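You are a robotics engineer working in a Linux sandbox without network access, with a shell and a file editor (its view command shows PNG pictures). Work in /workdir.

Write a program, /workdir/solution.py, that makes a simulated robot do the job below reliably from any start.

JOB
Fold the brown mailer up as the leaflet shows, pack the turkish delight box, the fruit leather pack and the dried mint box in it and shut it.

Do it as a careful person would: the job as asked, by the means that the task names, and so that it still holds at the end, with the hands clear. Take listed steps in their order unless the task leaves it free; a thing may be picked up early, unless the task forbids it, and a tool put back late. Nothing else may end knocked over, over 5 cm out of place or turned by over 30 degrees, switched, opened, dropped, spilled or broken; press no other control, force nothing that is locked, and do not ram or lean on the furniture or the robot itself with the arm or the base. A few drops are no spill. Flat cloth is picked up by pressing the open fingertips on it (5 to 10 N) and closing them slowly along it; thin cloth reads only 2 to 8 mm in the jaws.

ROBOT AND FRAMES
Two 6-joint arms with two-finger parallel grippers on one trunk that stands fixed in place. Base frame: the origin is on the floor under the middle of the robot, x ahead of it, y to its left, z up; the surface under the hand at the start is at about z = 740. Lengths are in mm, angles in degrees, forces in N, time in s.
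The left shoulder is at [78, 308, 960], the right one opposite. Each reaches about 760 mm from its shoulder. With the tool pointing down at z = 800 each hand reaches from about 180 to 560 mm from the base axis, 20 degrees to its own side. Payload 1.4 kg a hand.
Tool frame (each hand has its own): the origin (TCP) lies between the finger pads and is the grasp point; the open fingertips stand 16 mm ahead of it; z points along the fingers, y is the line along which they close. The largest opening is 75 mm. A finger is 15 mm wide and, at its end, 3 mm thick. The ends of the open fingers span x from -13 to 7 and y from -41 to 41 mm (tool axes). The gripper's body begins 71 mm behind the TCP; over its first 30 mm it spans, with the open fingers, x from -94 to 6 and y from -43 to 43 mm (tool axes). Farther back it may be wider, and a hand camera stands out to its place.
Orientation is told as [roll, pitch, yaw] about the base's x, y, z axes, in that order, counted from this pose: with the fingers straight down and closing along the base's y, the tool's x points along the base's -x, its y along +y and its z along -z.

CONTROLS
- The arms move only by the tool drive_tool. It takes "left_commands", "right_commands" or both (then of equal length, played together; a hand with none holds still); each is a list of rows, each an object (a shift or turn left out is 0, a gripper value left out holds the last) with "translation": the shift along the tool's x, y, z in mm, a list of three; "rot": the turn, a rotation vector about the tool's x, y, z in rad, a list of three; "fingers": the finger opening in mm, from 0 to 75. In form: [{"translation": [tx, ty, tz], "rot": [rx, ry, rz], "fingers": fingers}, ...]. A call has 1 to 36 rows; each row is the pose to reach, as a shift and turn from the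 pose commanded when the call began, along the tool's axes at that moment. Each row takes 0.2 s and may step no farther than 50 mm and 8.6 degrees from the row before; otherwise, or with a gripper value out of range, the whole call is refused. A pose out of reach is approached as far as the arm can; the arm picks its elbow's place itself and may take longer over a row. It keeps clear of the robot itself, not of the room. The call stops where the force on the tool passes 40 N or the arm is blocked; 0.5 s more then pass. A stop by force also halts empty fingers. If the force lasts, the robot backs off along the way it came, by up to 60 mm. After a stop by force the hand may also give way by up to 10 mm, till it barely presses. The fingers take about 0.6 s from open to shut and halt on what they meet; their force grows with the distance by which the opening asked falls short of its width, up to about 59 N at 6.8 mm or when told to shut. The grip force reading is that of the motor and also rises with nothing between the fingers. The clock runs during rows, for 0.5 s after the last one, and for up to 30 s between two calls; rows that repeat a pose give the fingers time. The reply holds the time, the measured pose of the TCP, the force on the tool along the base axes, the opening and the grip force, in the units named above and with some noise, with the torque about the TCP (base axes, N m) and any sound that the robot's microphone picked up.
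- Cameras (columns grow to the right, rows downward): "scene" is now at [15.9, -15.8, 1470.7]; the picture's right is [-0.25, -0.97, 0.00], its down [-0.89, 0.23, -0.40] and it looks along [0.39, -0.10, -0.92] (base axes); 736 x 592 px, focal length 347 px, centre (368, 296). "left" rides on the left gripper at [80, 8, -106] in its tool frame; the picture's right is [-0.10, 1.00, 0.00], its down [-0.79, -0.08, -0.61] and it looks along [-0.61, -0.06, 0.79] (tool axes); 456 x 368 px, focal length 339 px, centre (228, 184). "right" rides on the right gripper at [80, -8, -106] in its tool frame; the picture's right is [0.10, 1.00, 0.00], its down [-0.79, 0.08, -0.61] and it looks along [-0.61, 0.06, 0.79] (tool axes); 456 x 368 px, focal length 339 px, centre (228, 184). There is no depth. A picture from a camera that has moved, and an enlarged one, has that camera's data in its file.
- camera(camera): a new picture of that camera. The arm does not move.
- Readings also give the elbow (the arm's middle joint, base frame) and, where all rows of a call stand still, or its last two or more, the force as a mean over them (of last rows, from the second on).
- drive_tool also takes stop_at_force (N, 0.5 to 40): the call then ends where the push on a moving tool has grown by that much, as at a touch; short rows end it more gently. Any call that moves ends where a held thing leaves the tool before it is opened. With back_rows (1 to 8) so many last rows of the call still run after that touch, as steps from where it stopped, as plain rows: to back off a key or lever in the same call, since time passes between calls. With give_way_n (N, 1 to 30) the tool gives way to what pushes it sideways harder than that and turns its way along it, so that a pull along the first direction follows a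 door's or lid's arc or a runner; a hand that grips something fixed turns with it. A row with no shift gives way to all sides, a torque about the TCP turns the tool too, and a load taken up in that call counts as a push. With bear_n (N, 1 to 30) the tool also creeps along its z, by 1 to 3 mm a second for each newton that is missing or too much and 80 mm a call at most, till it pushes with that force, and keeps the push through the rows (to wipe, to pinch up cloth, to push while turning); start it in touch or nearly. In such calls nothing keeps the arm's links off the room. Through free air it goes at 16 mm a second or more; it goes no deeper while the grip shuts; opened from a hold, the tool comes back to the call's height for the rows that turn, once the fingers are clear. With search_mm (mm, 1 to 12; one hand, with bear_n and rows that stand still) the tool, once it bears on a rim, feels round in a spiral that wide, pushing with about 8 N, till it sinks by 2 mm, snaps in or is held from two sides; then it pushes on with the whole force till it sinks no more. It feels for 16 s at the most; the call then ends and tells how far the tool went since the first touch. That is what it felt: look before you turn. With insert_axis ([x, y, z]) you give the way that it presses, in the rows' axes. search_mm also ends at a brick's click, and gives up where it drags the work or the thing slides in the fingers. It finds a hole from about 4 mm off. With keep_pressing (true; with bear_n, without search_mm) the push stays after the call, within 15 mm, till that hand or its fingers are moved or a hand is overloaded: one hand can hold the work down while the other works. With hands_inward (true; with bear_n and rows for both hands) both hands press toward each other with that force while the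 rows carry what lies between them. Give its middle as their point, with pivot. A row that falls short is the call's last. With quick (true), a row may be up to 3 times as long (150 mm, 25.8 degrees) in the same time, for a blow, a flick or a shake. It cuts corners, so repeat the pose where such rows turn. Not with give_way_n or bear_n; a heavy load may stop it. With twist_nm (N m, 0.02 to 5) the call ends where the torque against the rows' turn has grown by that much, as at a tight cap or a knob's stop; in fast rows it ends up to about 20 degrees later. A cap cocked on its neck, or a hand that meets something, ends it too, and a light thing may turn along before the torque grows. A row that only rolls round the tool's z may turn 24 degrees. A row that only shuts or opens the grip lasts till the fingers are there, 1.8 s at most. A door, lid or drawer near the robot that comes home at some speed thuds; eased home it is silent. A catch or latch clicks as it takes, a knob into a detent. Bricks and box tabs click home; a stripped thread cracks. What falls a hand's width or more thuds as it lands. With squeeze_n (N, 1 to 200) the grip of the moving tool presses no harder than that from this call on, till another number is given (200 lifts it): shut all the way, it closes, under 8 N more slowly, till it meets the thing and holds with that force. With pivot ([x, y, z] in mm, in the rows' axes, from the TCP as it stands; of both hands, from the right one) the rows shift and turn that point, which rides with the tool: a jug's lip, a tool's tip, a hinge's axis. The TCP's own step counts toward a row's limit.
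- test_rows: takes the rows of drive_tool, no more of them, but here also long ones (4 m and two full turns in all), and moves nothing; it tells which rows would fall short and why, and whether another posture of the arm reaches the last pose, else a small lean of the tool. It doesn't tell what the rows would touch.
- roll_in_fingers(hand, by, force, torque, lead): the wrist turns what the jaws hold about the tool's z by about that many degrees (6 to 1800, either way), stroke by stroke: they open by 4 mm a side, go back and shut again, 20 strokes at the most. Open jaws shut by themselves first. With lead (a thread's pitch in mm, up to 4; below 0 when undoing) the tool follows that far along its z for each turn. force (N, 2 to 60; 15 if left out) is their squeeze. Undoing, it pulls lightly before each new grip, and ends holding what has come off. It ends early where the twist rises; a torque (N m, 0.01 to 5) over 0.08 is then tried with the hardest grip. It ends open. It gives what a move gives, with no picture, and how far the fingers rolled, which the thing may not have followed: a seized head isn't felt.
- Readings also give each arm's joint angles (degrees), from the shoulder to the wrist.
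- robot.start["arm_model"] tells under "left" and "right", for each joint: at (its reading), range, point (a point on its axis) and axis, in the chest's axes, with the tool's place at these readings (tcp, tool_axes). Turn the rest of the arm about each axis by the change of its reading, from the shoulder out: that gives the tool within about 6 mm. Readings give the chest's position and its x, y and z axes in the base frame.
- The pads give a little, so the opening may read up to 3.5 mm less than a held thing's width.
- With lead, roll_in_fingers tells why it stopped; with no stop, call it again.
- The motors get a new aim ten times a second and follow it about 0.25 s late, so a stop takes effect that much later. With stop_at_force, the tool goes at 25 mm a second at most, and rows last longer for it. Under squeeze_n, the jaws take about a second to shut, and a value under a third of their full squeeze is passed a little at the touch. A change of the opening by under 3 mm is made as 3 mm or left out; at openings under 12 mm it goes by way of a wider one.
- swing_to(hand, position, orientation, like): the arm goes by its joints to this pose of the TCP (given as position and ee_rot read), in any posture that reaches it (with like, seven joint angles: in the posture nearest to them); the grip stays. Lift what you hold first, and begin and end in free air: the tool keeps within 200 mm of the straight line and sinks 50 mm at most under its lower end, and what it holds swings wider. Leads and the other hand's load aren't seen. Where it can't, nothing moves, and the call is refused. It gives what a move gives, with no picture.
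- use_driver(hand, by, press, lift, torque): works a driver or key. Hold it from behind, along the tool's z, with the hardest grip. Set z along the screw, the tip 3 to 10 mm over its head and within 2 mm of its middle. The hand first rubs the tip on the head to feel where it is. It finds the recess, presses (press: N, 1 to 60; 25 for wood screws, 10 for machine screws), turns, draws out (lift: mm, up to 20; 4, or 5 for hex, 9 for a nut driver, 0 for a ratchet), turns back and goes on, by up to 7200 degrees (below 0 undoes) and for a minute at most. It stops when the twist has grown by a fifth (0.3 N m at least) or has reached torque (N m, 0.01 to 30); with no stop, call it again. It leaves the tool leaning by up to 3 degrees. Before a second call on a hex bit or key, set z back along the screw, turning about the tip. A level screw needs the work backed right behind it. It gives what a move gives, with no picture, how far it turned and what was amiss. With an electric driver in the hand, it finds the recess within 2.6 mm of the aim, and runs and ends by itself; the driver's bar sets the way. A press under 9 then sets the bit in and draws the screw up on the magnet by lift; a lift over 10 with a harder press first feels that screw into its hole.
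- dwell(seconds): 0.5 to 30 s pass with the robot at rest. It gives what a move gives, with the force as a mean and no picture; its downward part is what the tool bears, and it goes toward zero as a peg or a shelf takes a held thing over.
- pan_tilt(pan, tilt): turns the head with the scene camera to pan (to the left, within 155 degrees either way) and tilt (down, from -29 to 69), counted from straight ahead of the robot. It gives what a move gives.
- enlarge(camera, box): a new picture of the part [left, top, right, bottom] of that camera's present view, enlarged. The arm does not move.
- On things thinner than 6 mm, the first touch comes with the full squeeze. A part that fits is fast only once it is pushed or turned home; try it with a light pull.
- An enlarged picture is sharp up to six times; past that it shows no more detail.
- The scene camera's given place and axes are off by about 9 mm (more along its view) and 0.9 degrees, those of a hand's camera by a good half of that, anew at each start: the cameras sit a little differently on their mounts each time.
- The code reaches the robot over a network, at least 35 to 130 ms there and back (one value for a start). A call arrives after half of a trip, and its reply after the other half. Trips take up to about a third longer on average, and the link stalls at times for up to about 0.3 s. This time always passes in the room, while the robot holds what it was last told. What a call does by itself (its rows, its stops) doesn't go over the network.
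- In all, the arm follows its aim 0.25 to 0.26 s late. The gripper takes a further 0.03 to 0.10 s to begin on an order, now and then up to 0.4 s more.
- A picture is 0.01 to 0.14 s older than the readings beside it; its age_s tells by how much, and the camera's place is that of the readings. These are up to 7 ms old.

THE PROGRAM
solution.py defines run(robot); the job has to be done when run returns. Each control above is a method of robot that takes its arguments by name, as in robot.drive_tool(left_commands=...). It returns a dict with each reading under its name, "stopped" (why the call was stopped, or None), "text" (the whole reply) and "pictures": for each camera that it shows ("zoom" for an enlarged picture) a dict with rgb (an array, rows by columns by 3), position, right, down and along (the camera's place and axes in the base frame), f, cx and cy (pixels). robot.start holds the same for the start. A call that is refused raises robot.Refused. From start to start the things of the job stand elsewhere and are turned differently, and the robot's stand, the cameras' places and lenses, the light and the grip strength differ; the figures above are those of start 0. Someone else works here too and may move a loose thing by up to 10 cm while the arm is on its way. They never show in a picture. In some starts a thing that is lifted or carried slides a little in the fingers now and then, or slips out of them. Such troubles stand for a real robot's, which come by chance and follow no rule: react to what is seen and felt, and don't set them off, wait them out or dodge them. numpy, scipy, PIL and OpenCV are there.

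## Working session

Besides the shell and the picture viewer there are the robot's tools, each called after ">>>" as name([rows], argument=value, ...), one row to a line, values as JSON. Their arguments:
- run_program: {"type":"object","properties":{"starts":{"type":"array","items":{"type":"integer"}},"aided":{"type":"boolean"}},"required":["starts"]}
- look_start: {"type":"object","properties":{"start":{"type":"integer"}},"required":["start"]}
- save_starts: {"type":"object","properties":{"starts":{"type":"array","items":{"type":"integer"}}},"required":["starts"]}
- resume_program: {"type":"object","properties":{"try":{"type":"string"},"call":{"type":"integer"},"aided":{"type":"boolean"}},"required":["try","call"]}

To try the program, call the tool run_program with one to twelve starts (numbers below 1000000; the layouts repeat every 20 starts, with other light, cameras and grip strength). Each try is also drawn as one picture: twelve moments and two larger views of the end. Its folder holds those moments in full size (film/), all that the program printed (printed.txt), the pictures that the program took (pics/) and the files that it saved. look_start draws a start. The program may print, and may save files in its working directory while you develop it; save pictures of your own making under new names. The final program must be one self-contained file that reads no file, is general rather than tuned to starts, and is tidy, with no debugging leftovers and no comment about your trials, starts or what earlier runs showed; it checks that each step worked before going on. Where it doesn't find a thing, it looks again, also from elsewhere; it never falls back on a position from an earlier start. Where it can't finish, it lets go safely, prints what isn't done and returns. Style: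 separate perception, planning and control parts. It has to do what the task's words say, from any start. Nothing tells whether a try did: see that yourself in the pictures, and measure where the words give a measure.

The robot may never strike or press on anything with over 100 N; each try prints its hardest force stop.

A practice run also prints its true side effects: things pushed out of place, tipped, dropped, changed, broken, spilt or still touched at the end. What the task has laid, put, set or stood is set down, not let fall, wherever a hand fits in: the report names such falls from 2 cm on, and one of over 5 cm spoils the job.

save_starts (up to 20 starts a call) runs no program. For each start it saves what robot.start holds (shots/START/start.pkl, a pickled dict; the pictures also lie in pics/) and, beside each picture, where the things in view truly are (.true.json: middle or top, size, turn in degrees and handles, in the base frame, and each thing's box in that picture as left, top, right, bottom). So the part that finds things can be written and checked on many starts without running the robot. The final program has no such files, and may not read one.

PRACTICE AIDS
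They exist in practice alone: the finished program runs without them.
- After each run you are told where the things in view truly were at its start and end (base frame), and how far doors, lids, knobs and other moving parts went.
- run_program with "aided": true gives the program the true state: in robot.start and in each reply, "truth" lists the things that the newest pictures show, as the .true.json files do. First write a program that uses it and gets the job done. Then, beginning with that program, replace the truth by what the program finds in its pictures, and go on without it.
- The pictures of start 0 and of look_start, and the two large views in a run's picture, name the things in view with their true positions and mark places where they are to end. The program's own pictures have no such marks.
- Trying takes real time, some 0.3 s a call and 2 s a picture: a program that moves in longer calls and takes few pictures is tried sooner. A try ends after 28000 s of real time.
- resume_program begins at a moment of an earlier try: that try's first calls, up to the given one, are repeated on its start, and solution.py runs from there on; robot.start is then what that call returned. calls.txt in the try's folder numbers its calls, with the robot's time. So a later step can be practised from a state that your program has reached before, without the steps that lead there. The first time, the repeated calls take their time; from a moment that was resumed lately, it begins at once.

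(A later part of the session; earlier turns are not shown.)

>>> run_program(starts=[216,219,203,214,210,217,200,207,202,211,204,212], aided=true)

```text
start 216: the program ran to its end; ended at 1355 s after 585 calls; force stops 0; side effects: none; picture: runs/140_start216/film.png
truly, at the start (base frame, mm): brown mailer middle [322.0, -262.0, 741.0], turned -67.0 degrees; turkish delight box middle [467.0, 237.0, 751.0], turned 82.0 degrees; brown mailer inside top [326.0, -260.0, 743.0], turned -67.0 degrees; fruit leather pack middle [276.0, 155.0, 749.0], turned 66.0 degrees; dried mint box middle [341.0, 26.0, 749.0], turned -75.0 degrees; brown mailer front wall middle [241.0, -296.0, 741.0], turned to 0.0 degrees (shut 90.0, open 0.0); brown mailer back wall middle [405.0, -227.0, 741.0], turned to -0.0 degrees (shut 90.0, open 0.0); brown mailer left outer wall middle [274.0, -146.0, 741.0], turned to -0.0 degrees (shut 90.0, open 0.0); brown mailer left front ear middle [197.0, -190.0, 741.0], turned to -0.0 degrees (shut 90.0, open 0.0); brown mailer left back ear middle [359.0, -122.0, 741.0], turned to 0.0 degrees (shut 90.0, open 0.0); brown mailer left wall top middle [260.0, -113.0, 741.0], turned to 0.0 degrees (shut 90.0, open 0.0); brown mailer right outer wall middle [371.0, -378.0, 741.0], turned to -0.0 degrees (shut 90.0, open 0.0); brown mailer right front ear middle [286.0, -402.0, 741.0], turned to -0.0 degrees (shut 90.0, open 0.0); brown mailer right back ear middle [448.0, -334.0, 741.0], turned to 0.0 degrees (shut 90.0, open 0.0); brown mailer left inner wall middle [246.0, -80.0, 741.0], turned to 0.0 degrees (shut 90.0, open 0.0); brown mailer lid middle [485.0, -194.0, 741.0], turned to -0.0 degrees (shut 90.0,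 open 0.0)
truly, at the end (base frame, mm): brown mailer middle [382.0, 7.0, 741.0], turned -91.0 degrees; dried mint box middle [391.0, 1.0, 792.0], turned 88.0 degrees; brown mailer left wall top middle [384.0, 97.0, 807.0], turned to 80.2 degrees (shut 90.0, open 0.0); brown mailer right wall top middle [381.0, -83.0, 807.0], turned to 78.8 degrees (shut 90.0, open 0.0); brown mailer left outer wall middle [384.0, 101.0, 774.0], turned to 89.7 degrees (shut 90.0, open 0.0); brown mailer right outer wall middle [381.0, -86.0, 774.0], turned to 89.7 degrees (shut 90.0, open 0.0); brown mailer left inner wall middle [384.0, 94.0, 776.0], turned to 99.0 degrees (shut 90.0, open 0.0); brown mailer right inner wall middle [381.0, -79.0, 776.0], turned to 100.5 degrees (shut 90.0, open 0.0); brown mailer left lid wing middle [385.0, 86.0, 780.0], turned to 99.0 degrees (shut 90.0, open 0.0); brown mailer right lid wing middle [382.0, -71.0, 780.0], turned to 99.5 degrees (shut 90.0, open 0.0); brown mailer lid middle [383.0, 7.0, 804.0], turned to 91.3 degrees (shut 90.0, open 0.0); brown mailer front wall middle [325.0, 8.0, 774.0], turned to 89.2 degrees (shut 90.0, open 0.0); brown mailer tuck flap middle [328.0, 8.0, 773.0], turned to 88.4 degrees (shut 90.0, open 0.0); brown mailer back wall middle [438.0, 6.0, 774.0], turned to 91.2 degrees (shut 90.0, open 0.0); mailer leaflet middle [715.0, -238.0, 873.0], turned -108.0 degrees
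truly, parts that move: brown mailer front wall turns from 90 (shut) to 0 (open) degrees: 0 at the start, 0 to 145.1 on the way, 89.2 at the end; brown mailer back wall turns from 90 (shut) to 0 (open) degrees: -0 at the start, -6.3 to 91.2 on the way, 91.2 at the end; brown mailer left outer wall turns from 90 (shut) to 0 (open) degrees: -0 at the start, -4.4 to 90.5 on the way, 89.7 at the end; brown mailer left front ear turns from 90 (shut) to 0 (open) degrees: -0 at the start, -19.3 to 138.3 on the way, 89.5 at the end; brown mailer left back ear turns from 90 (shut) to 0 (open) degrees: 0 at the start, 0 to 123.4 on the way, 89.5 at the end; brown mailer left wall top turns from 90 (shut) to 0 (open) degrees: 0 at the start, 0 to 81.7 on the way, 80.2 at the end; brown mailer right outer wall turns from 90 (shut) to 0 (open) degrees: -0 at the start, -1.1 to 90.5 on the way, 89.7 at the end; brown mailer right front ear turns from 90 (shut) to 0 (open) degrees: -0 at the start, -19.3 to 138 on the way, 89.5 at the end
REACHED 19 t=1355

start 219: the program ran to its end; ended at 1386 s after 611 calls; force stops 0; side effects: none; picture: runs/140_start219/film.png
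truly, at the start (base frame, mm): brown mailer middle [280.0, -76.0, 741.0], turned -86.0 degrees; turkish delight box middle [512.0, 194.0, 751.0], turned 132.0 degrees; brown mailer inside top [284.0, -76.0, 743.0], turned -86.0 degrees; fruit leather pack middle [415.0, 313.0, 749.0], turned -57.0 degrees; dried mint box middle [253.0, 247.0, 749.0], turned 36.0 degrees; brown mailer front wall middle [191.0, -82.0, 741.0], turned to 0.0 degrees (shut 90.0, open 0.0); brown mailer left inner wall middle [267.0, 120.0, 741.0], turned to 0.0 degrees (shut 90.0, open 0.0); brown mailer back wall middle [369.0, -70.0, 741.0], turned to -0.0 degrees (shut 90.0, open 0.0); brown mailer left outer wall middle [272.0, 49.0, 741.0], turned to -0.0 degrees (shut 90.0, open 0.0); brown mailer left front ear middle [185.0, 33.0, 741.0], turned to -0.0 degrees (shut 90.0, open 0.0); brown mailer left wall top middle [269.0, 85.0, 741.0], turned to 0.0 degrees (shut 90.0, open 0.0); brown mailer left back ear middle [360.0, 44.0, 741.0], turned to 0.0 degrees (shut 90.0, open 0.0); brown mailer right outer wall middle [288.0, -202.0, 741.0], turned to -0.0 degrees (shut 90.0, open 0.0); brown mailer right front ear middle [200.0, -197.0, 741.0], turned to -0.0 degrees (shut 90.0, open 0.0); brown mailer right back ear middle [375.0, -185.0, 741.0], turned to 0.0 degrees (shut 90.0, open 0.0); brown mailer right wall top middle [291.0, -238.0, 741.0], turned to 0.0 degrees (shut 90.0, open 0.0)
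truly, at the end (base frame, mm): brown mailer middle [403.0, -6.0, 741.0], turned -94.0 degrees; dried mint box middle [413.0, -6.0, 792.0], turned 87.0 degrees; brown mailer right wall top middle [397.0, -96.0, 807.0], turned to 84.0 degrees (shut 90.0, open 0.0); brown mailer left wall top middle [408.0, 84.0, 807.0], turned to 89.0 degrees (shut 90.0, open 0.0); brown mailer left outer wall middle [408.0, 88.0, 774.0], turned to 89.6 degrees (shut 90.0, open 0.0); brown mailer right outer wall middle [397.0, -99.0, 774.0], turned to 89.6 degrees (shut 90.0, open 0.0); brown mailer right inner wall middle [397.0, -92.0, 775.0], turned to 95.3 degrees (shut 90.0, open 0.0); brown mailer left inner wall middle [408.0, 80.0, 775.0], turned to 90.4 degrees (shut 90.0, open 0.0); brown mailer right lid wing middle [399.0, -84.0, 780.0], turned to 99.2 degrees (shut 90.0, open 0.0); brown mailer left lid wing middle [409.0, 72.0, 780.0], turned to 99.3 degrees (shut 90.0, open 0.0); brown mailer lid middle [403.0, -6.0, 804.0], turned to 91.4 degrees (shut 90.0, open 0.0); brown mailer front wall middle [346.0, -2.0, 774.0], turned to 89.3 degrees (shut 90.0, open 0.0); brown mailer tuck flap middle [349.0, -3.0, 773.0], turned to 88.2 degrees (shut 90.0, open 0.0); brown mailer back wall middle [458.0, -9.0, 774.0], turned to 91.0 degrees (shut 90.0, open 0.0); mailer leaflet middle [753.0, -24.0, 873.0], turned -96.0 degrees
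truly, parts that move: brown mailer front wall turns from 90 (shut) to 0 (open) degrees: 0 at the start, 0 to 142.7 on the way, 89.3 at the end; brown mailer left inner wall turns from 90 (shut) to 0 (open) degrees: 0 at the start, 0 to 122.5 on the way, 90.4 at the end; brown mailer back wall turns from 90 (shut) to 0 (open) degrees: -0 at the start, -6.7 to 91.2 on the way, 91 at the end; brown mailer left outer wall turns from 90 (shut) to 0 (open) degrees: -0 at the start, -7.1 to 90.5 on the way, 89.6 at the end; brown mailer left front ear turns from 90 (shut) to 0 (open) degrees: -0 at the start, -13.2 to 138.7 on the way, 89.5 at the end; brown mailer left wall top turns from 90 (shut) to 0 (open) degrees: 0 at the start, -0.2 to 90.6 on the way, 89 at the end; brown mailer left back ear turns from 90 (shut) to 0 (open) degrees: 0 at the start, 0 to 123.3 on the way, 89.5 at the end; brown mailer right outer wall turns from 90 (shut) to 0 (open) degrees: -0 at the start, -0.8 to 90.4 on the way, 89.6 at the end
REACHED 19 t=1386

start 203: the program ran to its end; ended at 1424 s after 610 calls; force stops 0; side effects: none; picture: runs/140_start203/film.png
truly, at the start (base frame, mm): brown mailer middle [266.0, -143.0, 741.0], turned -72.0 degrees; turkish delight box middle [329.0, 318.0, 751.0], turned -157.0 degrees; brown mailer inside top [270.0, -142.0, 743.0], turned -72.0 degrees; fruit leather pack middle [278.0, 196.0, 749.0], turned 72.0 degrees; dried mint box middle [401.0, 159.0, 749.0], turned 147.0 degrees; brown mailer back wall middle [351.0, -116.0, 741.0], turned to -0.0 degrees (shut 90.0, open 0.0); brown mailer left back ear middle [314.0, -7.0, 741.0], turned to 0.0 degrees (shut 90.0, open 0.0); brown mailer lid middle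 [434.0, -89.0, 741.0], turned to -0.0 degrees (shut 90.0, open 0.0); brown mailer left outer wall middle [228.0, -23.0, 741.0], turned to -0.0 degrees (shut 90.0, open 0.0); brown mailer left lid wing middle [402.0, 12.0, 741.0], turned to 0.0 degrees (shut 90.0, open 0.0); brown mailer right back ear middle [385.0, -226.0, 741.0], turned to 0.0 degrees (shut 90.0, open 0.0); brown mailer left wall top middle [217.0, 11.0, 741.0], turned to 0.0 degrees (shut 90.0, open 0.0); brown mailer front wall middle [182.0, -171.0, 741.0], turned to 0.0 degrees (shut 90.0, open 0.0); brown mailer right outer wall middle [305.0, -263.0, 741.0], turned to -0.0 degrees (shut 90.0, open 0.0); brown mailer right lid wing middle [467.0, -190.0, 741.0], turned to 0.0 degrees (shut 90.0, open 0.0); brown mailer left inner wall middle [206.0, 44.0, 741.0], turned to 0.0 degrees (shut 90.0, open 0.0)
truly, at the end (base frame, mm): brown mailer middle [386.0, -1.0, 741.0], turned -92.0 degrees; dried mint box middle [395.0, 0.0, 792.0], turned -92.0 degrees; brown mailer right wall top middle [382.0, -91.0, 807.0], turned to 79.3 degrees (shut 90.0, open 0.0); brown mailer left wall top middle [389.0, 89.0, 807.0], turned to 82.4 degrees (shut 90.0, open 0.0); brown mailer right outer wall middle [382.0, -94.0, 774.0], turned to 89.7 degrees (shut 90.0, open 0.0); brown mailer right inner wall middle [382.0, -87.0, 776.0], turned to 100.0 degrees (shut 90.0, open 0.0); brown mailer left outer wall middle [390.0, 92.0, 774.0], turned to 89.6 degrees (shut 90.0, open 0.0); brown mailer right lid wing middle [384.0, -79.0, 780.0], turned to 99.4 degrees (shut 90.0, open 0.0); brown mailer left inner wall middle [389.0, 85.0, 775.0], turned to 97.0 degrees (shut 90.0, open 0.0); brown mailer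 left lid wing middle [390.0, 77.0, 780.0], turned to 99.1 degrees (shut 90.0, open 0.0); brown mailer lid middle [386.0, -1.0, 804.0], turned to 91.4 degrees (shut 90.0, open 0.0); brown mailer front wall middle [329.0, 1.0, 774.0], turned to 89.3 degrees (shut 90.0, open 0.0); brown mailer tuck flap middle [332.0, 1.0, 773.0], turned to 88.2 degrees (shut 90.0, open 0.0); brown mailer back wall middle [442.0, -3.0, 774.0], turned to 91.0 degrees (shut 90.0, open 0.0); mailer leaflet middle [777.0, -88.0, 873.0], turned -86.0 degrees
truly, parts that move: brown mailer back wall turns from 90 (shut) to 0 (open) degrees: -0 at the start, -13.1 to 91.2 on the way, 91 at the end; brown mailer left back ear turns from 90 (shut) to 0 (open) degrees: 0 at the start, 0 to 122.9 on the way, 89.5 at the end; brown mailer lid turns from 90 (shut) to 0 (open) degrees: -0 at the start, -24.8 to 91.4 on the way, 91.4 at the end; brown mailer left outer wall turns from 90 (shut) to 0 (open) degrees: -0 at the start, -7.6 to 90.5 on the way, 89.6 at the end; brown mailer left lid wing turns from 90 (shut) to 0 (open) degrees: 0 at the start, 0 to 172 on the way, 99.1 at the end; brown mailer right back ear turns from 90 (shut) to 0 (open) degrees: 0 at the start, 0 to 125.4 on the way, 89.5 at the end; brown mailer left wall top turns from 90 (shut) to 0 (open) degrees: 0 at the start, -0.3 to 83.6 on the way, 82.4 at the end; brown mailer front wall turns from 90 (shut) to 0 (open) degrees: 0 at the start, 0 to 144.6 on the way, 89.3 at the end
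REACHED 19 t=1423

start 214: the program ran to its end; ended at 1615 s after 700 calls; force stops 0; side effects: none; picture: runs/140_start214/film.png
truly, at the start (base frame, mm): brown mailer middle [281.0, -52.0, 741.0], turned -116.0 degrees; turkish delight box middle [480.0, 289.0, 751.0], turned 172.0 degrees; brown mailer inside top [284.0, -54.0, 743.0], turned -116.0 degrees; fruit leather pack middle [480.0, 106.0, 749.0], turned -180.0 degrees; dried mint box middle [213.0, 181.0, 749.0], turned -116.0 degrees; brown mailer front wall middle [201.0, -13.0, 741.0], turned to 0.0 degrees (shut 90.0, open 0.0); brown mailer back wall middle [361.0, -91.0, 741.0], turned to -0.0 degrees (shut 90.0, open 0.0); brown mailer right outer wall middle [225.0, -165.0, 741.0], turned to -0.0 degrees (shut 90.0, open 0.0); brown mailer left outer wall middle [336.0, 61.0, 741.0], turned to -0.0 degrees (shut 90.0, open 0.0); brown mailer right back ear middle [309.0, -194.0, 741.0], turned to 0.0 degrees (shut 90.0, open 0.0); brown mailer left front ear middle [253.0, 90.0, 741.0], turned to -0.0 degrees (shut 90.0, open 0.0); brown mailer left back ear middle [410.0, 13.0, 741.0], turned to 0.0 degrees (shut 90.0, open 0.0); brown mailer right wall top middle [210.0, -197.0, 741.0], turned to 0.0 degrees (shut 90.0, open 0.0); brown mailer left wall top middle [352.0, 93.0, 741.0], turned to 0.0 degrees (shut 90.0, open 0.0); brown mailer lid middle [439.0, -130.0, 741.0], turned to -0.0 degrees (shut 90.0, open 0.0); brown mailer right inner wall middle [194.0, -229.0, 741.0], turned to 0.0 degrees (shut 90.0, open 0.0)
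truly, at the end (base frame, mm): brown mailer middle [380.0, -7.0, 741.0], turned -91.0 degrees; dried mint box middle [391.0, -4.0, 792.0], turned -91.0 degrees; brown mailer right wall top middle [379.0, -97.0, 807.0], turned to 79.7 degrees (shut 90.0, open 0.0); brown mailer left wall top middle [382.0, 83.0, 807.0], turned to 79.8 degrees (shut 90.0, open 0.0); brown mailer right outer wall middle [379.0, -100.0, 774.0], turned to 89.7 degrees (shut 90.0, open 0.0); brown mailer right inner wall middle [379.0, -93.0, 776.0], turned to 99.6 degrees (shut 90.0, open 0.0); brown mailer left outer wall middle [382.0, 87.0, 774.0], turned to 89.7 degrees (shut 90.0, open 0.0); brown mailer right lid wing middle [380.0, -85.0, 780.0], turned to 99.2 degrees (shut 90.0, open 0.0); brown mailer left inner wall middle [382.0, 80.0, 776.0], turned to 99.5 degrees (shut 90.0, open 0.0); brown mailer left lid wing middle [383.0, 71.0, 780.0], turned to 99.4 degrees (shut 90.0, open 0.0); brown mailer lid middle [381.0, -7.0, 804.0], turned to 91.3 degrees (shut 90.0, open 0.0); brown mailer front wall middle [323.0, -6.0, 774.0], turned to 89.3 degrees (shut 90.0, open 0.0); brown mailer tuck flap middle [326.0, -6.0, 773.0], turned to 88.3 degrees (shut 90.0, open 0.0); brown mailer back wall middle [436.0, -7.0, 774.0], turned to 91.1 degrees (shut 90.0, open 0.0); mailer leaflet middle [716.0, -150.0, 873.0], turned -100.0 degrees
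truly, parts that move: brown mailer front wall turns from 90 (shut) to 0 (open) degrees: 0 at the start, 0 to 145.6 on the way, 89.3 at the end; brown mailer back wall turns from 90 (shut) to 0 (open) degrees: -0 at the start, -7 to 91.2 on the way, 91.1 at the end; brown mailer right outer wall turns from 90 (shut) to 0 (open) degrees: -0 at the start, -0 to 90.4 on the way, 89.7 at the end; brown mailer left outer wall turns from 90 (shut) to 0 (open) degrees: -0 at the start, -5.3 to 90.5 on the way, 89.7 at the end; brown mailer right back ear turns from 90 (shut) to 0 (open) degrees: 0 at the start, 0 to 123.3 on the way, 89.5 at the end; brown mailer left front ear turns from 90 (shut) to 0 (open) degrees: -0 at the start, -20.6 to 138.2 on the way, 89.5 at the end; brown mailer left back ear turns from 90 (shut) to 0 (open) degrees: 0 at the start, 0 to 121.2 on the way, 89.5 at the end; brown mailer right wall top turns from 90 (shut) to 0 (open) degrees: 0 at the start, -0.1 to 81.5 on the way, 79.7 at the end
Could not slide the blank within reach: the blank does not follow the fingers.
REACHED 19 t=1615

start 210: the program ran to its end; ended at 1276 s after 560 calls; force stops 0; side effects: gift pestil on the floor; gift pestil was dropped, not set down; fruit leather pack was let fall 72 cm into its place; picture: runs/140_start210/film.png
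truly, at the start (base frame, mm): brown mailer middle [295.0, -115.0, 741.0], turned -144.0 degrees; turkish delight box middle [684.0, 36.0, 751.0], turned -93.0 degrees; brown mailer inside top [297.0, -118.0, 743.0], turned -144.0 degrees; fruit leather pack middle [555.0, 239.0, 749.0], turned -101.0 degrees; dried mint box middle [571.0, -32.0, 749.0], turned 142.0 degrees; brown mailer back wall middle [348.0, -186.0, 741.0], turned to -0.0 degrees (shut 90.0, open 0.0); brown mailer right back ear middle [254.0, -253.0, 741.0], turned to 0.0 degrees (shut 90.0, open 0.0); brown mailer front wall middle [242.0, -43.0, 741.0], turned to 0.0 degrees (shut 90.0, open 0.0); brown mailer right outer wall middle [194.0, -189.0, 741.0], turned to -0.0 degrees (shut 90.0, open 0.0); brown mailer left back ear middle [439.0, -117.0, 741.0], turned to 0.0 degrees (shut 90.0, open 0.0); brown mailer left outer wall middle [396.0, -40.0, 741.0], turned to -0.0 degrees (shut 90.0, open 0.0); brown mailer lid middle [400.0, -256.0, 741.0], turned to -0.0 degrees (shut 90.0, open 0.0); brown mailer left front ear middle [335.0, 24.0, 741.0], turned to -0.0 degrees (shut 90.0, open 0.0); brown mailer left wall top middle [425.0, -18.0, 741.0], turned to 0.0 degrees (shut 90.0, open 0.0); brown mailer right lid wing middle [315.0, -320.0, 741.0], turned to 0.0 degrees (shut 90.0, open 0.0); brown mailer left lid wing middle [485.0, -194.0, 741.0], turned to 0.0 degrees (shut 90.0, open 0.0)
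truly, at the end (base frame, mm): brown mailer middle [364.0, -12.0, 741.0], turned -91.0 degrees; turkish delight box middle [374.0, -22.0, 754.0], turned -91.0 degrees; brown mailer inside top [368.0, -12.0, 743.0], turned -91.0 degrees; fruit leather pack middle [399.0, 324.0, 9.0], turned 68.0 degrees; dried mint box middle [623.0, 329.0, 749.0], turned -150.0 degrees; brown mailer right lid wing middle [420.0, -119.0, 862.0], turned to 1.3 degrees (shut 90.0, open 0.0); mailer leaflet middle [552.0, -472.0, 873.0], turned -143.0 degrees; brown mailer left lid wing middle [425.0, 93.0, 862.0], turned to 0.9 degrees (shut 90.0, open 0.0); brown mailer right wall top middle [362.0, -102.0, 807.0], turned to 79.2 degrees (shut 90.0, open 0.0); brown mailer tuck flap middle [424.0, -13.0, 945.0], turned to 0.9 degrees (shut 90.0, open 0.0); brown mailer left wall top middle [366.0, 78.0, 807.0], turned to 79.2 degrees (shut 90.0, open 0.0); brown mailer right front ear middle [330.0, -101.0, 773.0], turned to 89.5 degrees (shut 90.0, open 0.0); brown mailer right outer wall middle [362.0, -105.0, 774.0], turned to 89.7 degrees (shut 90.0, open 0.0); brown mailer right inner wall middle [362.0, -98.0, 776.0], turned to 100.1 degrees (shut 90.0, open 0.0); brown mailer left outer wall middle [366.0, 82.0, 774.0], turned to 89.7 degrees (shut 90.0, open 0.0); brown mailer lid middle [423.0, -13.0, 861.0], turned to -0.8 degrees (shut 90.0, open 0.0)
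truly, parts that move: brown mailer back wall turns from 90 (shut) to 0 (open) degrees: -0 at the start, -11.8 to 89.4 on the way, 89.4 at the end; brown mailer right back ear turns from 90 (shut) to 0 (open) degrees: 0 at the start, 0 to 124.2 on the way, 89.5 at the end; brown mailer front wall turns from 90 (shut) to 0 (open) degrees: 0 at the start, 0 to 144.8 on the way, 89.1 at the end; brown mailer right outer wall turns from 90 (shut) to 0 (open) degrees: -0 at the start, -0.8 to 90.5 on the way, 89.7 at the end; brown mailer left back ear turns from 90 (shut) to 0 (open) degrees: 0 at the start, 0 to 116.4 on the way, 89.5 at the end; brown mailer left outer wall turns from 90 (shut) to 0 (open) degrees: -0 at the start, -2.5 to 90.5 on the way, 89.7 at the end; brown mailer lid turns from 90 (shut) to 0 (open) degrees: -0 at the start, -1.4 to 7.1 on the way, -0.8 at the end; brown mailer left front ear turns from 90 (shut) to 0 (open) degrees: -0 at the start, -18.6 to 137.7 on the way, 89.5 at the end
Could not pack the fruit leather pack: the fruit leather pack is not in view.
Could not pack the fruit leather pack: the fruit leather pack is not in view.
Could not pack the fruit leather pack: the fruit leather pack is not in view.
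Could not pack the fruit leather pack: the fruit leather pack is not in view.
Could not pack the fruit leather pack: the fruit leather pack is not in view.

start 217: the program ran to its end; ended at 1518 s after 651 calls; force stops 0; side effects: none; picture: runs/140_start217/film.png
truly, at the start (base frame, mm): brown mailer middle [463.0, -186.0, 741.0], turned -88.0 degrees; turkish delight box middle [621.0, 185.0, 751.0], turned 163.0 degrees; brown mailer inside top [467.0, -186.0, 743.0], turned -88.0 degrees; fruit leather pack middle [557.0, 38.0, 749.0], turned -66.0 degrees; dried mint box middle [380.0, 206.0, 749.0], turned 178.0 degrees; brown mailer front wall middle [375.0, -190.0, 741.0], turned to 0.0 degrees (shut 90.0, open 0.0); brown mailer left inner wall middle [455.0, 11.0, 741.0], turned to 0.0 degrees (shut 90.0, open 0.0); brown mailer left front ear middle [371.0, -75.0, 741.0], turned to -0.0 degrees (shut 90.0, open 0.0); brown mailer left wall top middle [457.0, -25.0, 741.0], turned to 0.0 degrees (shut 90.0, open 0.0); brown mailer left outer wall middle [458.0, -60.0, 741.0], turned to -0.0 degrees (shut 90.0, open 0.0); brown mailer right front ear middle [380.0, -305.0, 741.0], turned to -0.0 degrees (shut 90.0, open 0.0); brown mailer right outer wall middle [468.0, -312.0, 741.0], turned to -0.0 degrees (shut 90.0, open 0.0); brown mailer left back ear middle [546.0, -68.0, 741.0], turned to 0.0 degrees (shut 90.0, open 0.0); brown mailer back wall middle [552.0, -183.0, 741.0], turned to -0.0 degrees (shut 90.0, open 0.0); brown mailer right wall top middle [470.0, -348.0, 741.0], turned to 0.0 degrees (shut 90.0, open 0.0); brown mailer right inner wall middle [471.0, -383.0, 741.0], turned to 0.0 degrees (shut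 90.0, open 0.0)
truly, at the end (base frame, mm): brown mailer middle [385.0, -4.0, 741.0], turned -93.0 degrees; dried mint box middle [395.0, -11.0, 792.0], turned -93.0 degrees; brown mailer left wall top middle [390.0, 86.0, 807.0], turned to 79.7 degrees (shut 90.0, open 0.0); brown mailer right wall top middle [381.0, -94.0, 807.0], turned to 82.3 degrees (shut 90.0, open 0.0); brown mailer left outer wall middle [390.0, 89.0, 774.0], turned to 89.7 degrees (shut 90.0, open 0.0); brown mailer left inner wall middle [390.0, 82.0, 776.0], turned to 99.6 degrees (shut 90.0, open 0.0); brown mailer left lid wing middle [390.0, 74.0, 781.0], turned to 99.4 degrees (shut 90.0, open 0.0); brown mailer right outer wall middle [381.0, -97.0, 774.0], turned to 89.6 degrees (shut 90.0, open 0.0); brown mailer right front ear middle [349.0, -92.0, 773.0], turned to 89.5 degrees (shut 90.0, open 0.0); brown mailer right inner wall middle [381.0, -90.0, 775.0], turned to 97.0 degrees (shut 90.0, open 0.0); brown mailer right lid wing middle [382.0, -82.0, 780.0], turned to 99.2 degrees (shut 90.0, open 0.0); brown mailer lid middle [386.0, -4.0, 804.0], turned to 91.3 degrees (shut 90.0, open 0.0); brown mailer front wall middle [328.0, -1.0, 774.0], turned to 89.3 degrees (shut 90.0, open 0.0); brown mailer tuck flap middle [331.0, -1.0, 773.0], turned to 88.3 degrees (shut 90.0, open 0.0); brown mailer back wall middle [441.0, -7.0, 774.0], turned to 91.1 degrees (shut 90.0, open 0.0)
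truly, parts that move: brown mailer front wall turns from 90 (shut) to 0 (open) degrees: 0 at the start, 0 to 146.8 on the way, 89.3 at the end; brown mailer left inner wall turns from 90 (shut) to 0 (open) degrees: 0 at the start, 0 to 129.8 on the way, 99.6 at the end; brown mailer left front ear turns from 90 (shut) to 0 (open) degrees: -0 at the start, -23.5 to 137.8 on the way, 89.5 at the end; brown mailer left wall top turns from 90 (shut) to 0 (open) degrees: 0 at the start, -15.1 to 81.3 on the way, 79.7 at the end; brown mailer left outer wall turns from 90 (shut) to 0 (open) degrees: -0 at the start, -4.5 to 90.5 on the way, 89.7 at the end; brown mailer right front ear turns from 90 (shut) to 0 (open) degrees: -0 at the start, -23.5 to 139 on the way, 89.5 at the end; brown mailer right outer wall turns from 90 (shut) to 0 (open) degrees: -0 at the start, -4.2 to 90.5 on the way, 89.6 at the end; brown mailer left back ear turns from 90 (shut) to 0 (open) degrees: 0 at the start, 0 to 123.7 on the way, 89.5 at the end
Could not pack the dried mint box: the dried mint box has slipped out of the fingers.
REACHED 19 t=1518

start 200: the program ran to its end; ended at 1395 s after 623 calls; force stops 0; side effects: none; picture: runs/140_start200/film.png
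truly, at the start (base frame, mm): brown mailer middle [317.0, -238.0, 741.0], turned -83.0 degrees; turkish delight box middle [453.0, 137.0, 751.0], turned -158.0 degrees; brown mailer inside top [321.0, -238.0, 743.0], turned -83.0 degrees; fruit leather pack middle [398.0, -13.0, 749.0], turned 68.0 degrees; dried mint box middle [286.0, 123.0, 749.0], turned -118.0 degrees; brown mailer left inner wall middle [294.0, -42.0, 741.0], turned to 0.0 degrees (shut 90.0, open 0.0); brown mailer left wall top middle [298.0, -77.0, 741.0], turned to 0.0 degrees (shut 90.0, open 0.0); brown mailer left outer wall middle [302.0, -113.0, 741.0], turned to -0.0 degrees (shut 90.0, open 0.0); brown mailer left front ear middle [217.0, -134.0, 741.0], turned to -0.0 degrees (shut 90.0, open 0.0); brown mailer front wall middle [229.0, -248.0, 741.0], turned to 0.0 degrees (shut 90.0, open 0.0); brown mailer left back ear middle [391.0, -114.0, 741.0], turned to 0.0 degrees (shut 90.0, open 0.0); brown mailer back wall middle [406.0, -228.0, 741.0], turned to -0.0 degrees (shut 90.0, open 0.0); brown mailer right front ear middle [244.0, -363.0, 741.0], turned to -0.0 degrees (shut 90.0, open 0.0); brown mailer right outer wall middle [332.0, -363.0, 741.0], turned to -0.0 degrees (shut 90.0, open 0.0); brown mailer right back ear middle [418.0, -342.0, 741.0], turned to 0.0 degrees (shut 90.0, open 0.0); brown mailer left lid wing middle [480.0, -112.0, 741.0], turned to 0.0 degrees (shut 90.0, open 0.0)
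truly, at the end (base frame, mm): brown mailer middle [377.0, -6.0, 741.0], turned -92.0 degrees; dried mint box middle [386.0, -7.0, 792.0], turned 88.0 degrees; brown mailer right wall top middle [374.0, -96.0, 807.0], turned to 82.0 degrees (shut 90.0, open 0.0); brown mailer left wall top middle [380.0, 85.0, 807.0], turned to 80.2 degrees (shut 90.0, open 0.0); brown mailer right outer wall middle [374.0, -99.0, 774.0], turned to 89.6 degrees (shut 90.0, open 0.0); brown mailer left outer wall middle [380.0, 88.0, 774.0], turned to 89.7 degrees (shut 90.0, open 0.0); brown mailer right inner wall middle [374.0, -92.0, 775.0], turned to 97.3 degrees (shut 90.0, open 0.0); brown mailer left inner wall middle [380.0, 81.0, 776.0], turned to 99.0 degrees (shut 90.0, open 0.0); brown mailer right lid wing middle [376.0, -84.0, 780.0], turned to 99.5 degrees (shut 90.0, open 0.0); brown mailer left lid wing middle [381.0, 72.0, 780.0], turned to 99.3 degrees (shut 90.0, open 0.0); brown mailer lid middle [377.0, -6.0, 804.0], turned to 91.4 degrees (shut 90.0, open 0.0); brown mailer front wall middle [320.0, -4.0, 774.0], turned to 89.3 degrees (shut 90.0, open 0.0); brown mailer tuck flap middle [323.0, -4.0, 773.0], turned to 88.2 degrees (shut 90.0, open 0.0); brown mailer back wall middle [433.0, -7.0, 774.0], turned to 91.0 degrees (shut 90.0, open 0.0); mailer leaflet middle [738.0, -309.0, 873.0], turned -85.0 degrees
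truly, parts that move: brown mailer left inner wall turns from 90 (shut) to 0 (open) degrees: 0 at the start, 0 to 123.2 on the way, 99 at the end; brown mailer left wall top turns from 90 (shut) to 0 (open) degrees: 0 at the start, 0 to 81.3 on the way, 80.2 at the end; brown mailer left outer wall turns from 90 (shut) to 0 (open) degrees: -0 at the start, -5.2 to 90.5 on the way, 89.7 at the end; brown mailer left front ear turns from 90 (shut) to 0 (open) degrees: -0 at the start, -21 to 138.3 on the way, 89.5 at the end; brown mailer front wall turns from 90 (shut) to 0 (open) degrees: 0 at the start, 0 to 145.7 on the way, 89.3 at the end; brown mailer left back ear turns from 90 (shut) to 0 (open) degrees: 0 at the start, 0 to 122.1 on the way, 89.5 at the end; brown mailer back wall turns from 90 (shut) to 0 (open) degrees: -0 at the start, -7.6 to 91.2 on the way, 91 at the end; brown mailer right front ear turns from 90 (shut) to 0 (open) degrees: -0 at the start, -21 to 137.9 on the way, 89.5 at the end
Could not put the things aside: the turkish delight box has slipped out of the fingers.
REACHED 19 t=1395

start 207: the program ran to its end; ended at 1275 s after 567 calls; force stops 0; side effects: none; picture: runs/140_start207/film.png
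truly, at the start (base frame, mm): brown mailer middle [322.0, -32.0, 741.0], turned -76.0 degrees; turkish delight box middle [512.0, 265.0, 751.0], turned 23.0 degrees; brown mailer inside top [326.0, -31.0, 743.0], turned -76.0 degrees; fruit leather pack middle [563.0, 176.0, 749.0], turned 8.0 degrees; dried mint box middle [366.0, 329.0, 749.0], turned 113.0 degrees; brown mailer right outer wall middle [352.0, -155.0, 741.0], turned to -0.0 degrees (shut 90.0, open 0.0); brown mailer front wall middle [236.0, -53.0, 741.0], turned to 0.0 degrees (shut 90.0, open 0.0); brown mailer back wall middle [409.0, -11.0, 741.0], turned to -0.0 degrees (shut 90.0, open 0.0); brown mailer right front ear middle [265.0, -165.0, 741.0], turned to -0.0 degrees (shut 90.0, open 0.0); brown mailer right back ear middle [435.0, -123.0, 741.0], turned to 0.0 degrees (shut 90.0, open 0.0); brown mailer right wall top middle [361.0, -189.0, 741.0], turned to 0.0 degrees (shut 90.0, open 0.0); brown mailer right inner wall middle [369.0, -224.0, 741.0], turned to 0.0 degrees (shut 90.0, open 0.0); brown mailer left inner wall middle [276.0, 159.0, 741.0], turned to 0.0 degrees (shut 90.0, open 0.0); brown mailer left outer wall middle [293.0, 90.0, 741.0], turned to -0.0 degrees (shut 90.0, open 0.0); brown mailer left front ear middle [210.0, 59.0, 741.0], turned to -0.0 degrees (shut 90.0, open 0.0); brown mailer left wall top middle [284.0, 125.0, 741.0], turned to 0.0 degrees (shut 90.0, open 0.0)
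truly, at the end (base frame, mm): brown mailer middle [379.0, -7.0, 741.0], turned -91.0 degrees; dried mint box middle [391.0, -11.0, 792.0], turned 88.0 degrees; brown mailer right wall top middle [377.0, -97.0, 807.0], turned to 78.9 degrees (shut 90.0, open 0.0); brown mailer left wall top middle [381.0, 83.0, 807.0], turned to 88.4 degrees (shut 90.0, open 0.0); brown mailer right outer wall middle [377.0, -100.0, 774.0], turned to 89.7 degrees (shut 90.0, open 0.0); brown mailer left outer wall middle [381.0, 87.0, 774.0], turned to 89.6 degrees (shut 90.0, open 0.0); brown mailer right inner wall middle [377.0, -93.0, 776.0], turned to 100.3 degrees (shut 90.0, open 0.0); brown mailer left inner wall middle [381.0, 80.0, 775.0], turned to 91.0 degrees (shut 90.0, open 0.0); brown mailer right lid wing middle [379.0, -85.0, 780.0], turned to 99.4 degrees (shut 90.0, open 0.0); brown mailer left lid wing middle [382.0, 71.0, 780.0], turned to 99.3 degrees (shut 90.0, open 0.0); brown mailer lid middle [380.0, -7.0, 804.0], turned to 91.5 degrees (shut 90.0, open 0.0); brown mailer front wall middle [322.0, -6.0, 774.0], turned to 89.3 degrees (shut 90.0, open 0.0); brown mailer tuck flap middle [325.0, -6.0, 773.0], turned to 88.1 degrees (shut 90.0, open 0.0); brown mailer back wall middle [435.0, -8.0, 774.0], turned to 90.9 degrees (shut 90.0, open 0.0)
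truly, parts that move: brown mailer right outer wall turns from 90 (shut) to 0 (open) degrees: -0 at the start, -1.3 to 90.5 on the way, 89.7 at the end; brown mailer front wall turns from 90 (shut) to 0 (open) degrees: 0 at the start, 0 to 145.9 on the way, 89.3 at the end; brown mailer back wall turns from 90 (shut) to 0 (open) degrees: -0 at the start, -12.1 to 91.2 on the way, 90.9 at the end; brown mailer right front ear turns from 90 (shut) to 0 (open) degrees: -0 at the start, -21.5 to 138.2 on the way, 89.5 at the end; brown mailer right back ear turns from 90 (shut) to 0 (open) degrees: 0 at the start, 0 to 123.3 on the way, 89.5 at the end; brown mailer right wall top turns from 90 (shut) to 0 (open) degrees: 0 at the start, -0.1 to 80.7 on the way, 78.9 at the end; brown mailer right inner wall turns from 90 (shut) to 0 (open) degrees: 0 at the start, 0 to 122.8 on the way, 100.3 at the end; brown mailer left inner wall turns from 90 (shut) to 0 (open) degrees: 0 at the start, 0 to 124.6 on the way, 91 at the end
REACHED 19 t=1275

start 202: the program ran to its end; ended at 1421 s after 588 calls; force stops 0; side effects: none; picture: runs/140_start202/film.png
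truly, at the start (base frame, mm): brown mailer middle [331.0, -126.0, 741.0], turned -108.0 degrees; turkish delight box middle [601.0, 68.0, 751.0], turned -82.0 degrees; brown mailer inside top [335.0, -127.0, 743.0], turned -108.0 degrees; fruit leather pack middle [485.0, 133.0, 749.0], turned -136.0 degrees; dried mint box middle [359.0, 171.0, 749.0], turned -12.0 degrees; brown mailer left inner wall middle [392.0, 62.0, 741.0], turned to 0.0 degrees (shut 90.0, open 0.0); brown mailer front wall middle [247.0, -98.0, 741.0], turned to 0.0 degrees (shut 90.0, open 0.0); brown mailer left wall top middle [381.0, 28.0, 741.0], turned to 0.0 degrees (shut 90.0, open 0.0); brown mailer left front ear middle [283.0, 11.0, 741.0], turned to -0.0 degrees (shut 90.0, open 0.0); brown mailer right front ear middle [213.0, -208.0, 741.0], turned to -0.0 degrees (shut 90.0, open 0.0); brown mailer left outer wall middle [370.0, -6.0, 741.0], turned to -0.0 degrees (shut 90.0, open 0.0); brown mailer right outer wall middle [293.0, -246.0, 741.0], turned to -0.0 degrees (shut 90.0, open 0.0); brown mailer back wall middle [416.0, -153.0, 741.0], turned to -0.0 degrees (shut 90.0, open 0.0); brown mailer right wall top middle [282.0, -280.0, 741.0], turned to 0.0 degrees (shut 90.0, open 0.0); brown mailer left back ear middle [450.0, -43.0, 741.0], turned to 0.0 degrees (shut 90.0, open 0.0); brown mailer right back ear middle [380.0, -262.0, 741.0], turned to 0.0 degrees (shut 90.0, open 0.0)
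truly, at the end (base frame, mm): brown mailer middle [383.0, -2.0, 741.0], turned -93.0 degrees; dried mint box middle [391.0, -4.0, 792.0], turned 86.0 degrees; brown mailer right wall top middle [378.0, -92.0, 807.0], turned to 79.0 degrees (shut 90.0, open 0.0); brown mailer left wall top middle [387.0, 88.0, 807.0], turned to 80.7 degrees (shut 90.0, open 0.0); brown mailer right outer wall middle [378.0, -96.0, 774.0], turned to 89.7 degrees (shut 90.0, open 0.0); brown mailer left outer wall middle [387.0, 91.0, 774.0], turned to 89.6 degrees (shut 90.0, open 0.0); brown mailer right inner wall middle [378.0, -89.0, 776.0], turned to 100.3 degrees (shut 90.0, open 0.0); brown mailer right lid wing middle [380.0, -81.0, 780.0], turned to 99.3 degrees (shut 90.0, open 0.0); brown mailer left inner wall middle [387.0, 84.0, 776.0], turned to 98.6 degrees (shut 90.0, open 0.0); brown mailer left lid wing middle [388.0, 75.0, 781.0], turned to 99.5 degrees (shut 90.0, open 0.0); brown mailer lid middle [383.0, -2.0, 804.0], turned to 91.5 degrees (shut 90.0, open 0.0); brown mailer front wall middle [326.0, 0.0, 774.0], turned to 89.3 degrees (shut 90.0, open 0.0); brown mailer tuck flap middle [329.0, 0.0, 773.0], turned to 88.1 degrees (shut 90.0, open 0.0); brown mailer back wall middle [439.0, -5.0, 774.0], turned to 90.9 degrees (shut 90.0, open 0.0)
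truly, parts that move: brown mailer left inner wall turns from 90 (shut) to 0 (open) degrees: 0 at the start, 0 to 122.9 on the way, 98.6 at the end; brown mailer front wall turns from 90 (shut) to 0 (open) degrees: 0 at the start, 0 to 144.2 on the way, 89.3 at the end; brown mailer left wall top turns from 90 (shut) to 0 (open) degrees: 0 at the start, 0 to 81.8 on the way, 80.7 at the end; brown mailer left front ear turns from 90 (shut) to 0 (open) degrees: -0 at the start, -16.9 to 138.3 on the way, 89.5 at the end; brown mailer right front ear turns from 90 (shut) to 0 (open) degrees: -0 at the start, -16.9 to 138 on the way, 89.5 at the end; brown mailer left outer wall turns from 90 (shut) to 0 (open) degrees: -0 at the start, -4.3 to 90.5 on the way, 89.6 at the end; brown mailer right outer wall turns from 90 (shut) to 0 (open) degrees: -0 at the start, -0.6 to 90.5 on the way, 89.7 at the end; brown mailer back wall turns from 90 (shut) to 0 (open) degrees: -0 at the start, -3.5 to 91.2 on the way, 90.9 at the end
Could not pack the turkish delight box: the turkish delight box has slipped out of the fingers.
REACHED 19 t=1420

start 211: the program ran to its end; ended at 1440 s after 614 calls; force stops 1, the hardest at 42 N; side effects: none; picture: runs/140_start211/film.png
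truly, at the start (base frame, mm): brown mailer middle [384.0, -187.0, 741.0], turned -77.0 degrees; turkish delight box middle [514.0, 52.0, 751.0], turned 96.0 degrees; brown mailer inside top [387.0, -186.0, 743.0], turned -77.0 degrees; fruit leather pack middle [399.0, 99.0, 749.0], turned 0.0 degrees; dried mint box middle [499.0, 158.0, 749.0], turned -159.0 degrees; brown mailer left inner wall middle [339.0, 5.0, 741.0], turned to 0.0 degrees (shut 90.0, open 0.0); brown mailer left wall top middle [347.0, -29.0, 741.0], turned to 0.0 degrees (shut 90.0, open 0.0); brown mailer left outer wall middle [355.0, -64.0, 741.0], turned to -0.0 degrees (shut 90.0, open 0.0); brown mailer front wall middle [297.0, -207.0, 741.0], turned to 0.0 degrees (shut 90.0, open 0.0); brown mailer left front ear middle [272.0, -95.0, 741.0], turned to -0.0 degrees (shut 90.0, open 0.0); brown mailer left back ear middle [443.0, -55.0, 741.0], turned to 0.0 degrees (shut 90.0, open 0.0); brown mailer right front ear middle [324.0, -319.0, 741.0], turned to -0.0 degrees (shut 90.0, open 0.0); brown mailer back wall middle [470.0, -167.0, 741.0], turned to -0.0 degrees (shut 90.0, open 0.0); brown mailer right outer wall middle [412.0, -310.0, 741.0], turned to -0.0 degrees (shut 90.0, open 0.0); brown mailer left lid wing middle [532.0, -44.0, 741.0], turned to 0.0 degrees (shut 90.0, open 0.0); brown mailer right wall top middle [420.0, -345.0, 741.0], turned to 0.0 degrees (shut 90.0, open 0.0)
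truly, at the end (base frame, mm): brown mailer middle [386.0, -2.0, 741.0], turned -92.0 degrees; dried mint box middle [401.0, -2.0, 792.0], turned -94.0 degrees; brown mailer left wall top middle [389.0, 88.0, 807.0], turned to 78.9 degrees (shut 90.0, open 0.0); brown mailer right wall top middle [383.0, -92.0, 807.0], turned to 78.4 degrees (shut 90.0, open 0.0); brown mailer left outer wall middle [389.0, 92.0, 774.0], turned to 89.7 degrees (shut 90.0, open 0.0); brown mailer right outer wall middle [383.0, -95.0, 774.0], turned to 89.7 degrees (shut 90.0, open 0.0); brown mailer left inner wall middle [388.0, 85.0, 776.0], turned to 100.4 degrees (shut 90.0, open 0.0); brown mailer left lid wing middle [389.0, 76.0, 781.0], turned to 99.5 degrees (shut 90.0, open 0.0); brown mailer right inner wall middle [383.0, -88.0, 776.0], turned to 100.8 degrees (shut 90.0, open 0.0); brown mailer right lid wing middle [385.0, -80.0, 780.0], turned to 99.1 degrees (shut 90.0, open 0.0); brown mailer lid middle [386.0, -2.0, 804.0], turned to 91.3 degrees (shut 90.0, open 0.0); brown mailer front wall middle [329.0, 0.0, 774.0], turned to 89.3 degrees (shut 90.0, open 0.0); brown mailer tuck flap middle [332.0, 0.0, 773.0], turned to 88.3 degrees (shut 90.0, open 0.0); brown mailer back wall middle [442.0, -3.0, 774.0], turned to 91.1 degrees (shut 90.0, open 0.0)
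truly, parts that move: brown mailer left inner wall turns from 90 (shut) to 0 (open) degrees: 0 at the start, 0 to 122.9 on the way, 100.4 at the end; brown mailer left wall top turns from 90 (shut) to 0 (open) degrees: 0 at the start, 0 to 80.1 on the way, 78.9 at the end; brown mailer left outer wall turns from 90 (shut) to 0 (open) degrees: -0 at the start, -5.8 to 90.5 on the way, 89.7 at the end; brown mailer front wall turns from 90 (shut) to 0 (open) degrees: 0 at the start, 0 to 145.2 on the way, 89.3 at the end; brown mailer left front ear turns from 90 (shut) to 0 (open) degrees: -0 at the start, -19.6 to 138.1 on the way, 89.5 at the end; brown mailer left back ear turns from 90 (shut) to 0 (open) degrees: 0 at the start, 0 to 124.2 on the way, 89.5 at the end; brown mailer right front ear turns from 90 (shut) to 0 (open) degrees: -0 at the start, -19.6 to 139.1 on the way, 89.5 at the end; brown mailer back wall turns from 90 (shut) to 0 (open) degrees: -0 at the start, -11.8 to 91.2 on the way, 91.1 at the end
REACHED 19 t=1440

start 204: the program ran to its end; ended at 1463 s after 661 calls; force stops 1, the hardest at 41 N; side effects: none; picture: runs/140_start204/film.png
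truly, at the start (base frame, mm): brown mailer middle [312.0, -175.0, 741.0], turned -127.0 degrees; turkish delight box middle [341.0, 176.0, 751.0], turned -136.0 degrees; brown mailer inside top [315.0, -178.0, 743.0], turned -127.0 degrees; fruit leather pack middle [511.0, 46.0, 749.0], turned -30.0 degrees; dried mint box middle [500.0, 186.0, 749.0], turned -21.0 degrees; brown mailer front wall middle [241.0, -122.0, 741.0], turned to 0.0 degrees (shut 90.0, open 0.0); brown mailer back wall middle [383.0, -230.0, 741.0], turned to -0.0 degrees (shut 90.0, open 0.0); brown mailer left outer wall middle [388.0, -75.0, 741.0], turned to -0.0 degrees (shut 90.0, open 0.0); brown mailer left front ear middle [312.0, -31.0, 741.0], turned to -0.0 degrees (shut 90.0, open 0.0); brown mailer left inner wall middle [431.0, -19.0, 741.0], turned to 0.0 degrees (shut 90.0, open 0.0); brown mailer right outer wall middle [235.0, -276.0, 741.0], turned to -0.0 degrees (shut 90.0, open 0.0); brown mailer right front ear middle [172.0, -214.0, 741.0], turned to -0.0 degrees (shut 90.0, open 0.0); brown mailer left wall top middle [410.0, -47.0, 741.0], turned to 0.0 degrees (shut 90.0, open 0.0); brown mailer left back ear middle [451.0, -137.0, 741.0], turned to 0.0 degrees (shut 90.0, open 0.0); brown mailer right back ear middle [312.0, -320.0, 741.0], turned to 0.0 degrees (shut 90.0, open 0.0); brown mailer right wall top middle [214.0, -304.0, 741.0], turned to 0.0 degrees (shut 90.0, open 0.0)
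truly, at the end (base frame, mm): brown mailer middle [389.0, 8.0, 741.0], turned -91.0 degrees; dried mint box middle [397.0, 18.0, 792.0], turned -91.0 degrees; brown mailer right wall top middle [388.0, -82.0, 807.0], turned to 80.0 degrees (shut 90.0, open 0.0); brown mailer left wall top middle [391.0, 98.0, 807.0], turned to 81.7 degrees (shut 90.0, open 0.0); brown mailer right outer wall middle [388.0, -86.0, 774.0], turned to 89.7 degrees (shut 90.0, open 0.0); brown mailer left outer wall middle [391.0, 101.0, 774.0], turned to 89.6 degrees (shut 90.0, open 0.0); brown mailer right inner wall middle [388.0, -79.0, 776.0], turned to 99.3 degrees (shut 90.0, open 0.0); brown mailer right lid wing middle [389.0, -70.0, 780.0], turned to 99.5 degrees (shut 90.0, open 0.0); brown mailer left inner wall middle [391.0, 94.0, 776.0], turned to 97.6 degrees (shut 90.0, open 0.0); brown mailer left lid wing middle [392.0, 86.0, 780.0], turned to 99.3 degrees (shut 90.0, open 0.0); brown mailer lid middle [390.0, 8.0, 804.0], turned to 91.5 degrees (shut 90.0, open 0.0); brown mailer front wall middle [332.0, 9.0, 774.0], turned to 89.3 degrees (shut 90.0, open 0.0); brown mailer tuck flap middle [335.0, 9.0, 773.0], turned to 88.1 degrees (shut 90.0, open 0.0); brown mailer back wall middle [445.0, 7.0, 774.0], turned to 90.9 degrees (shut 90.0, open 0.0); mailer leaflet middle [789.0, -122.0, 873.0], turned -80.0 degrees
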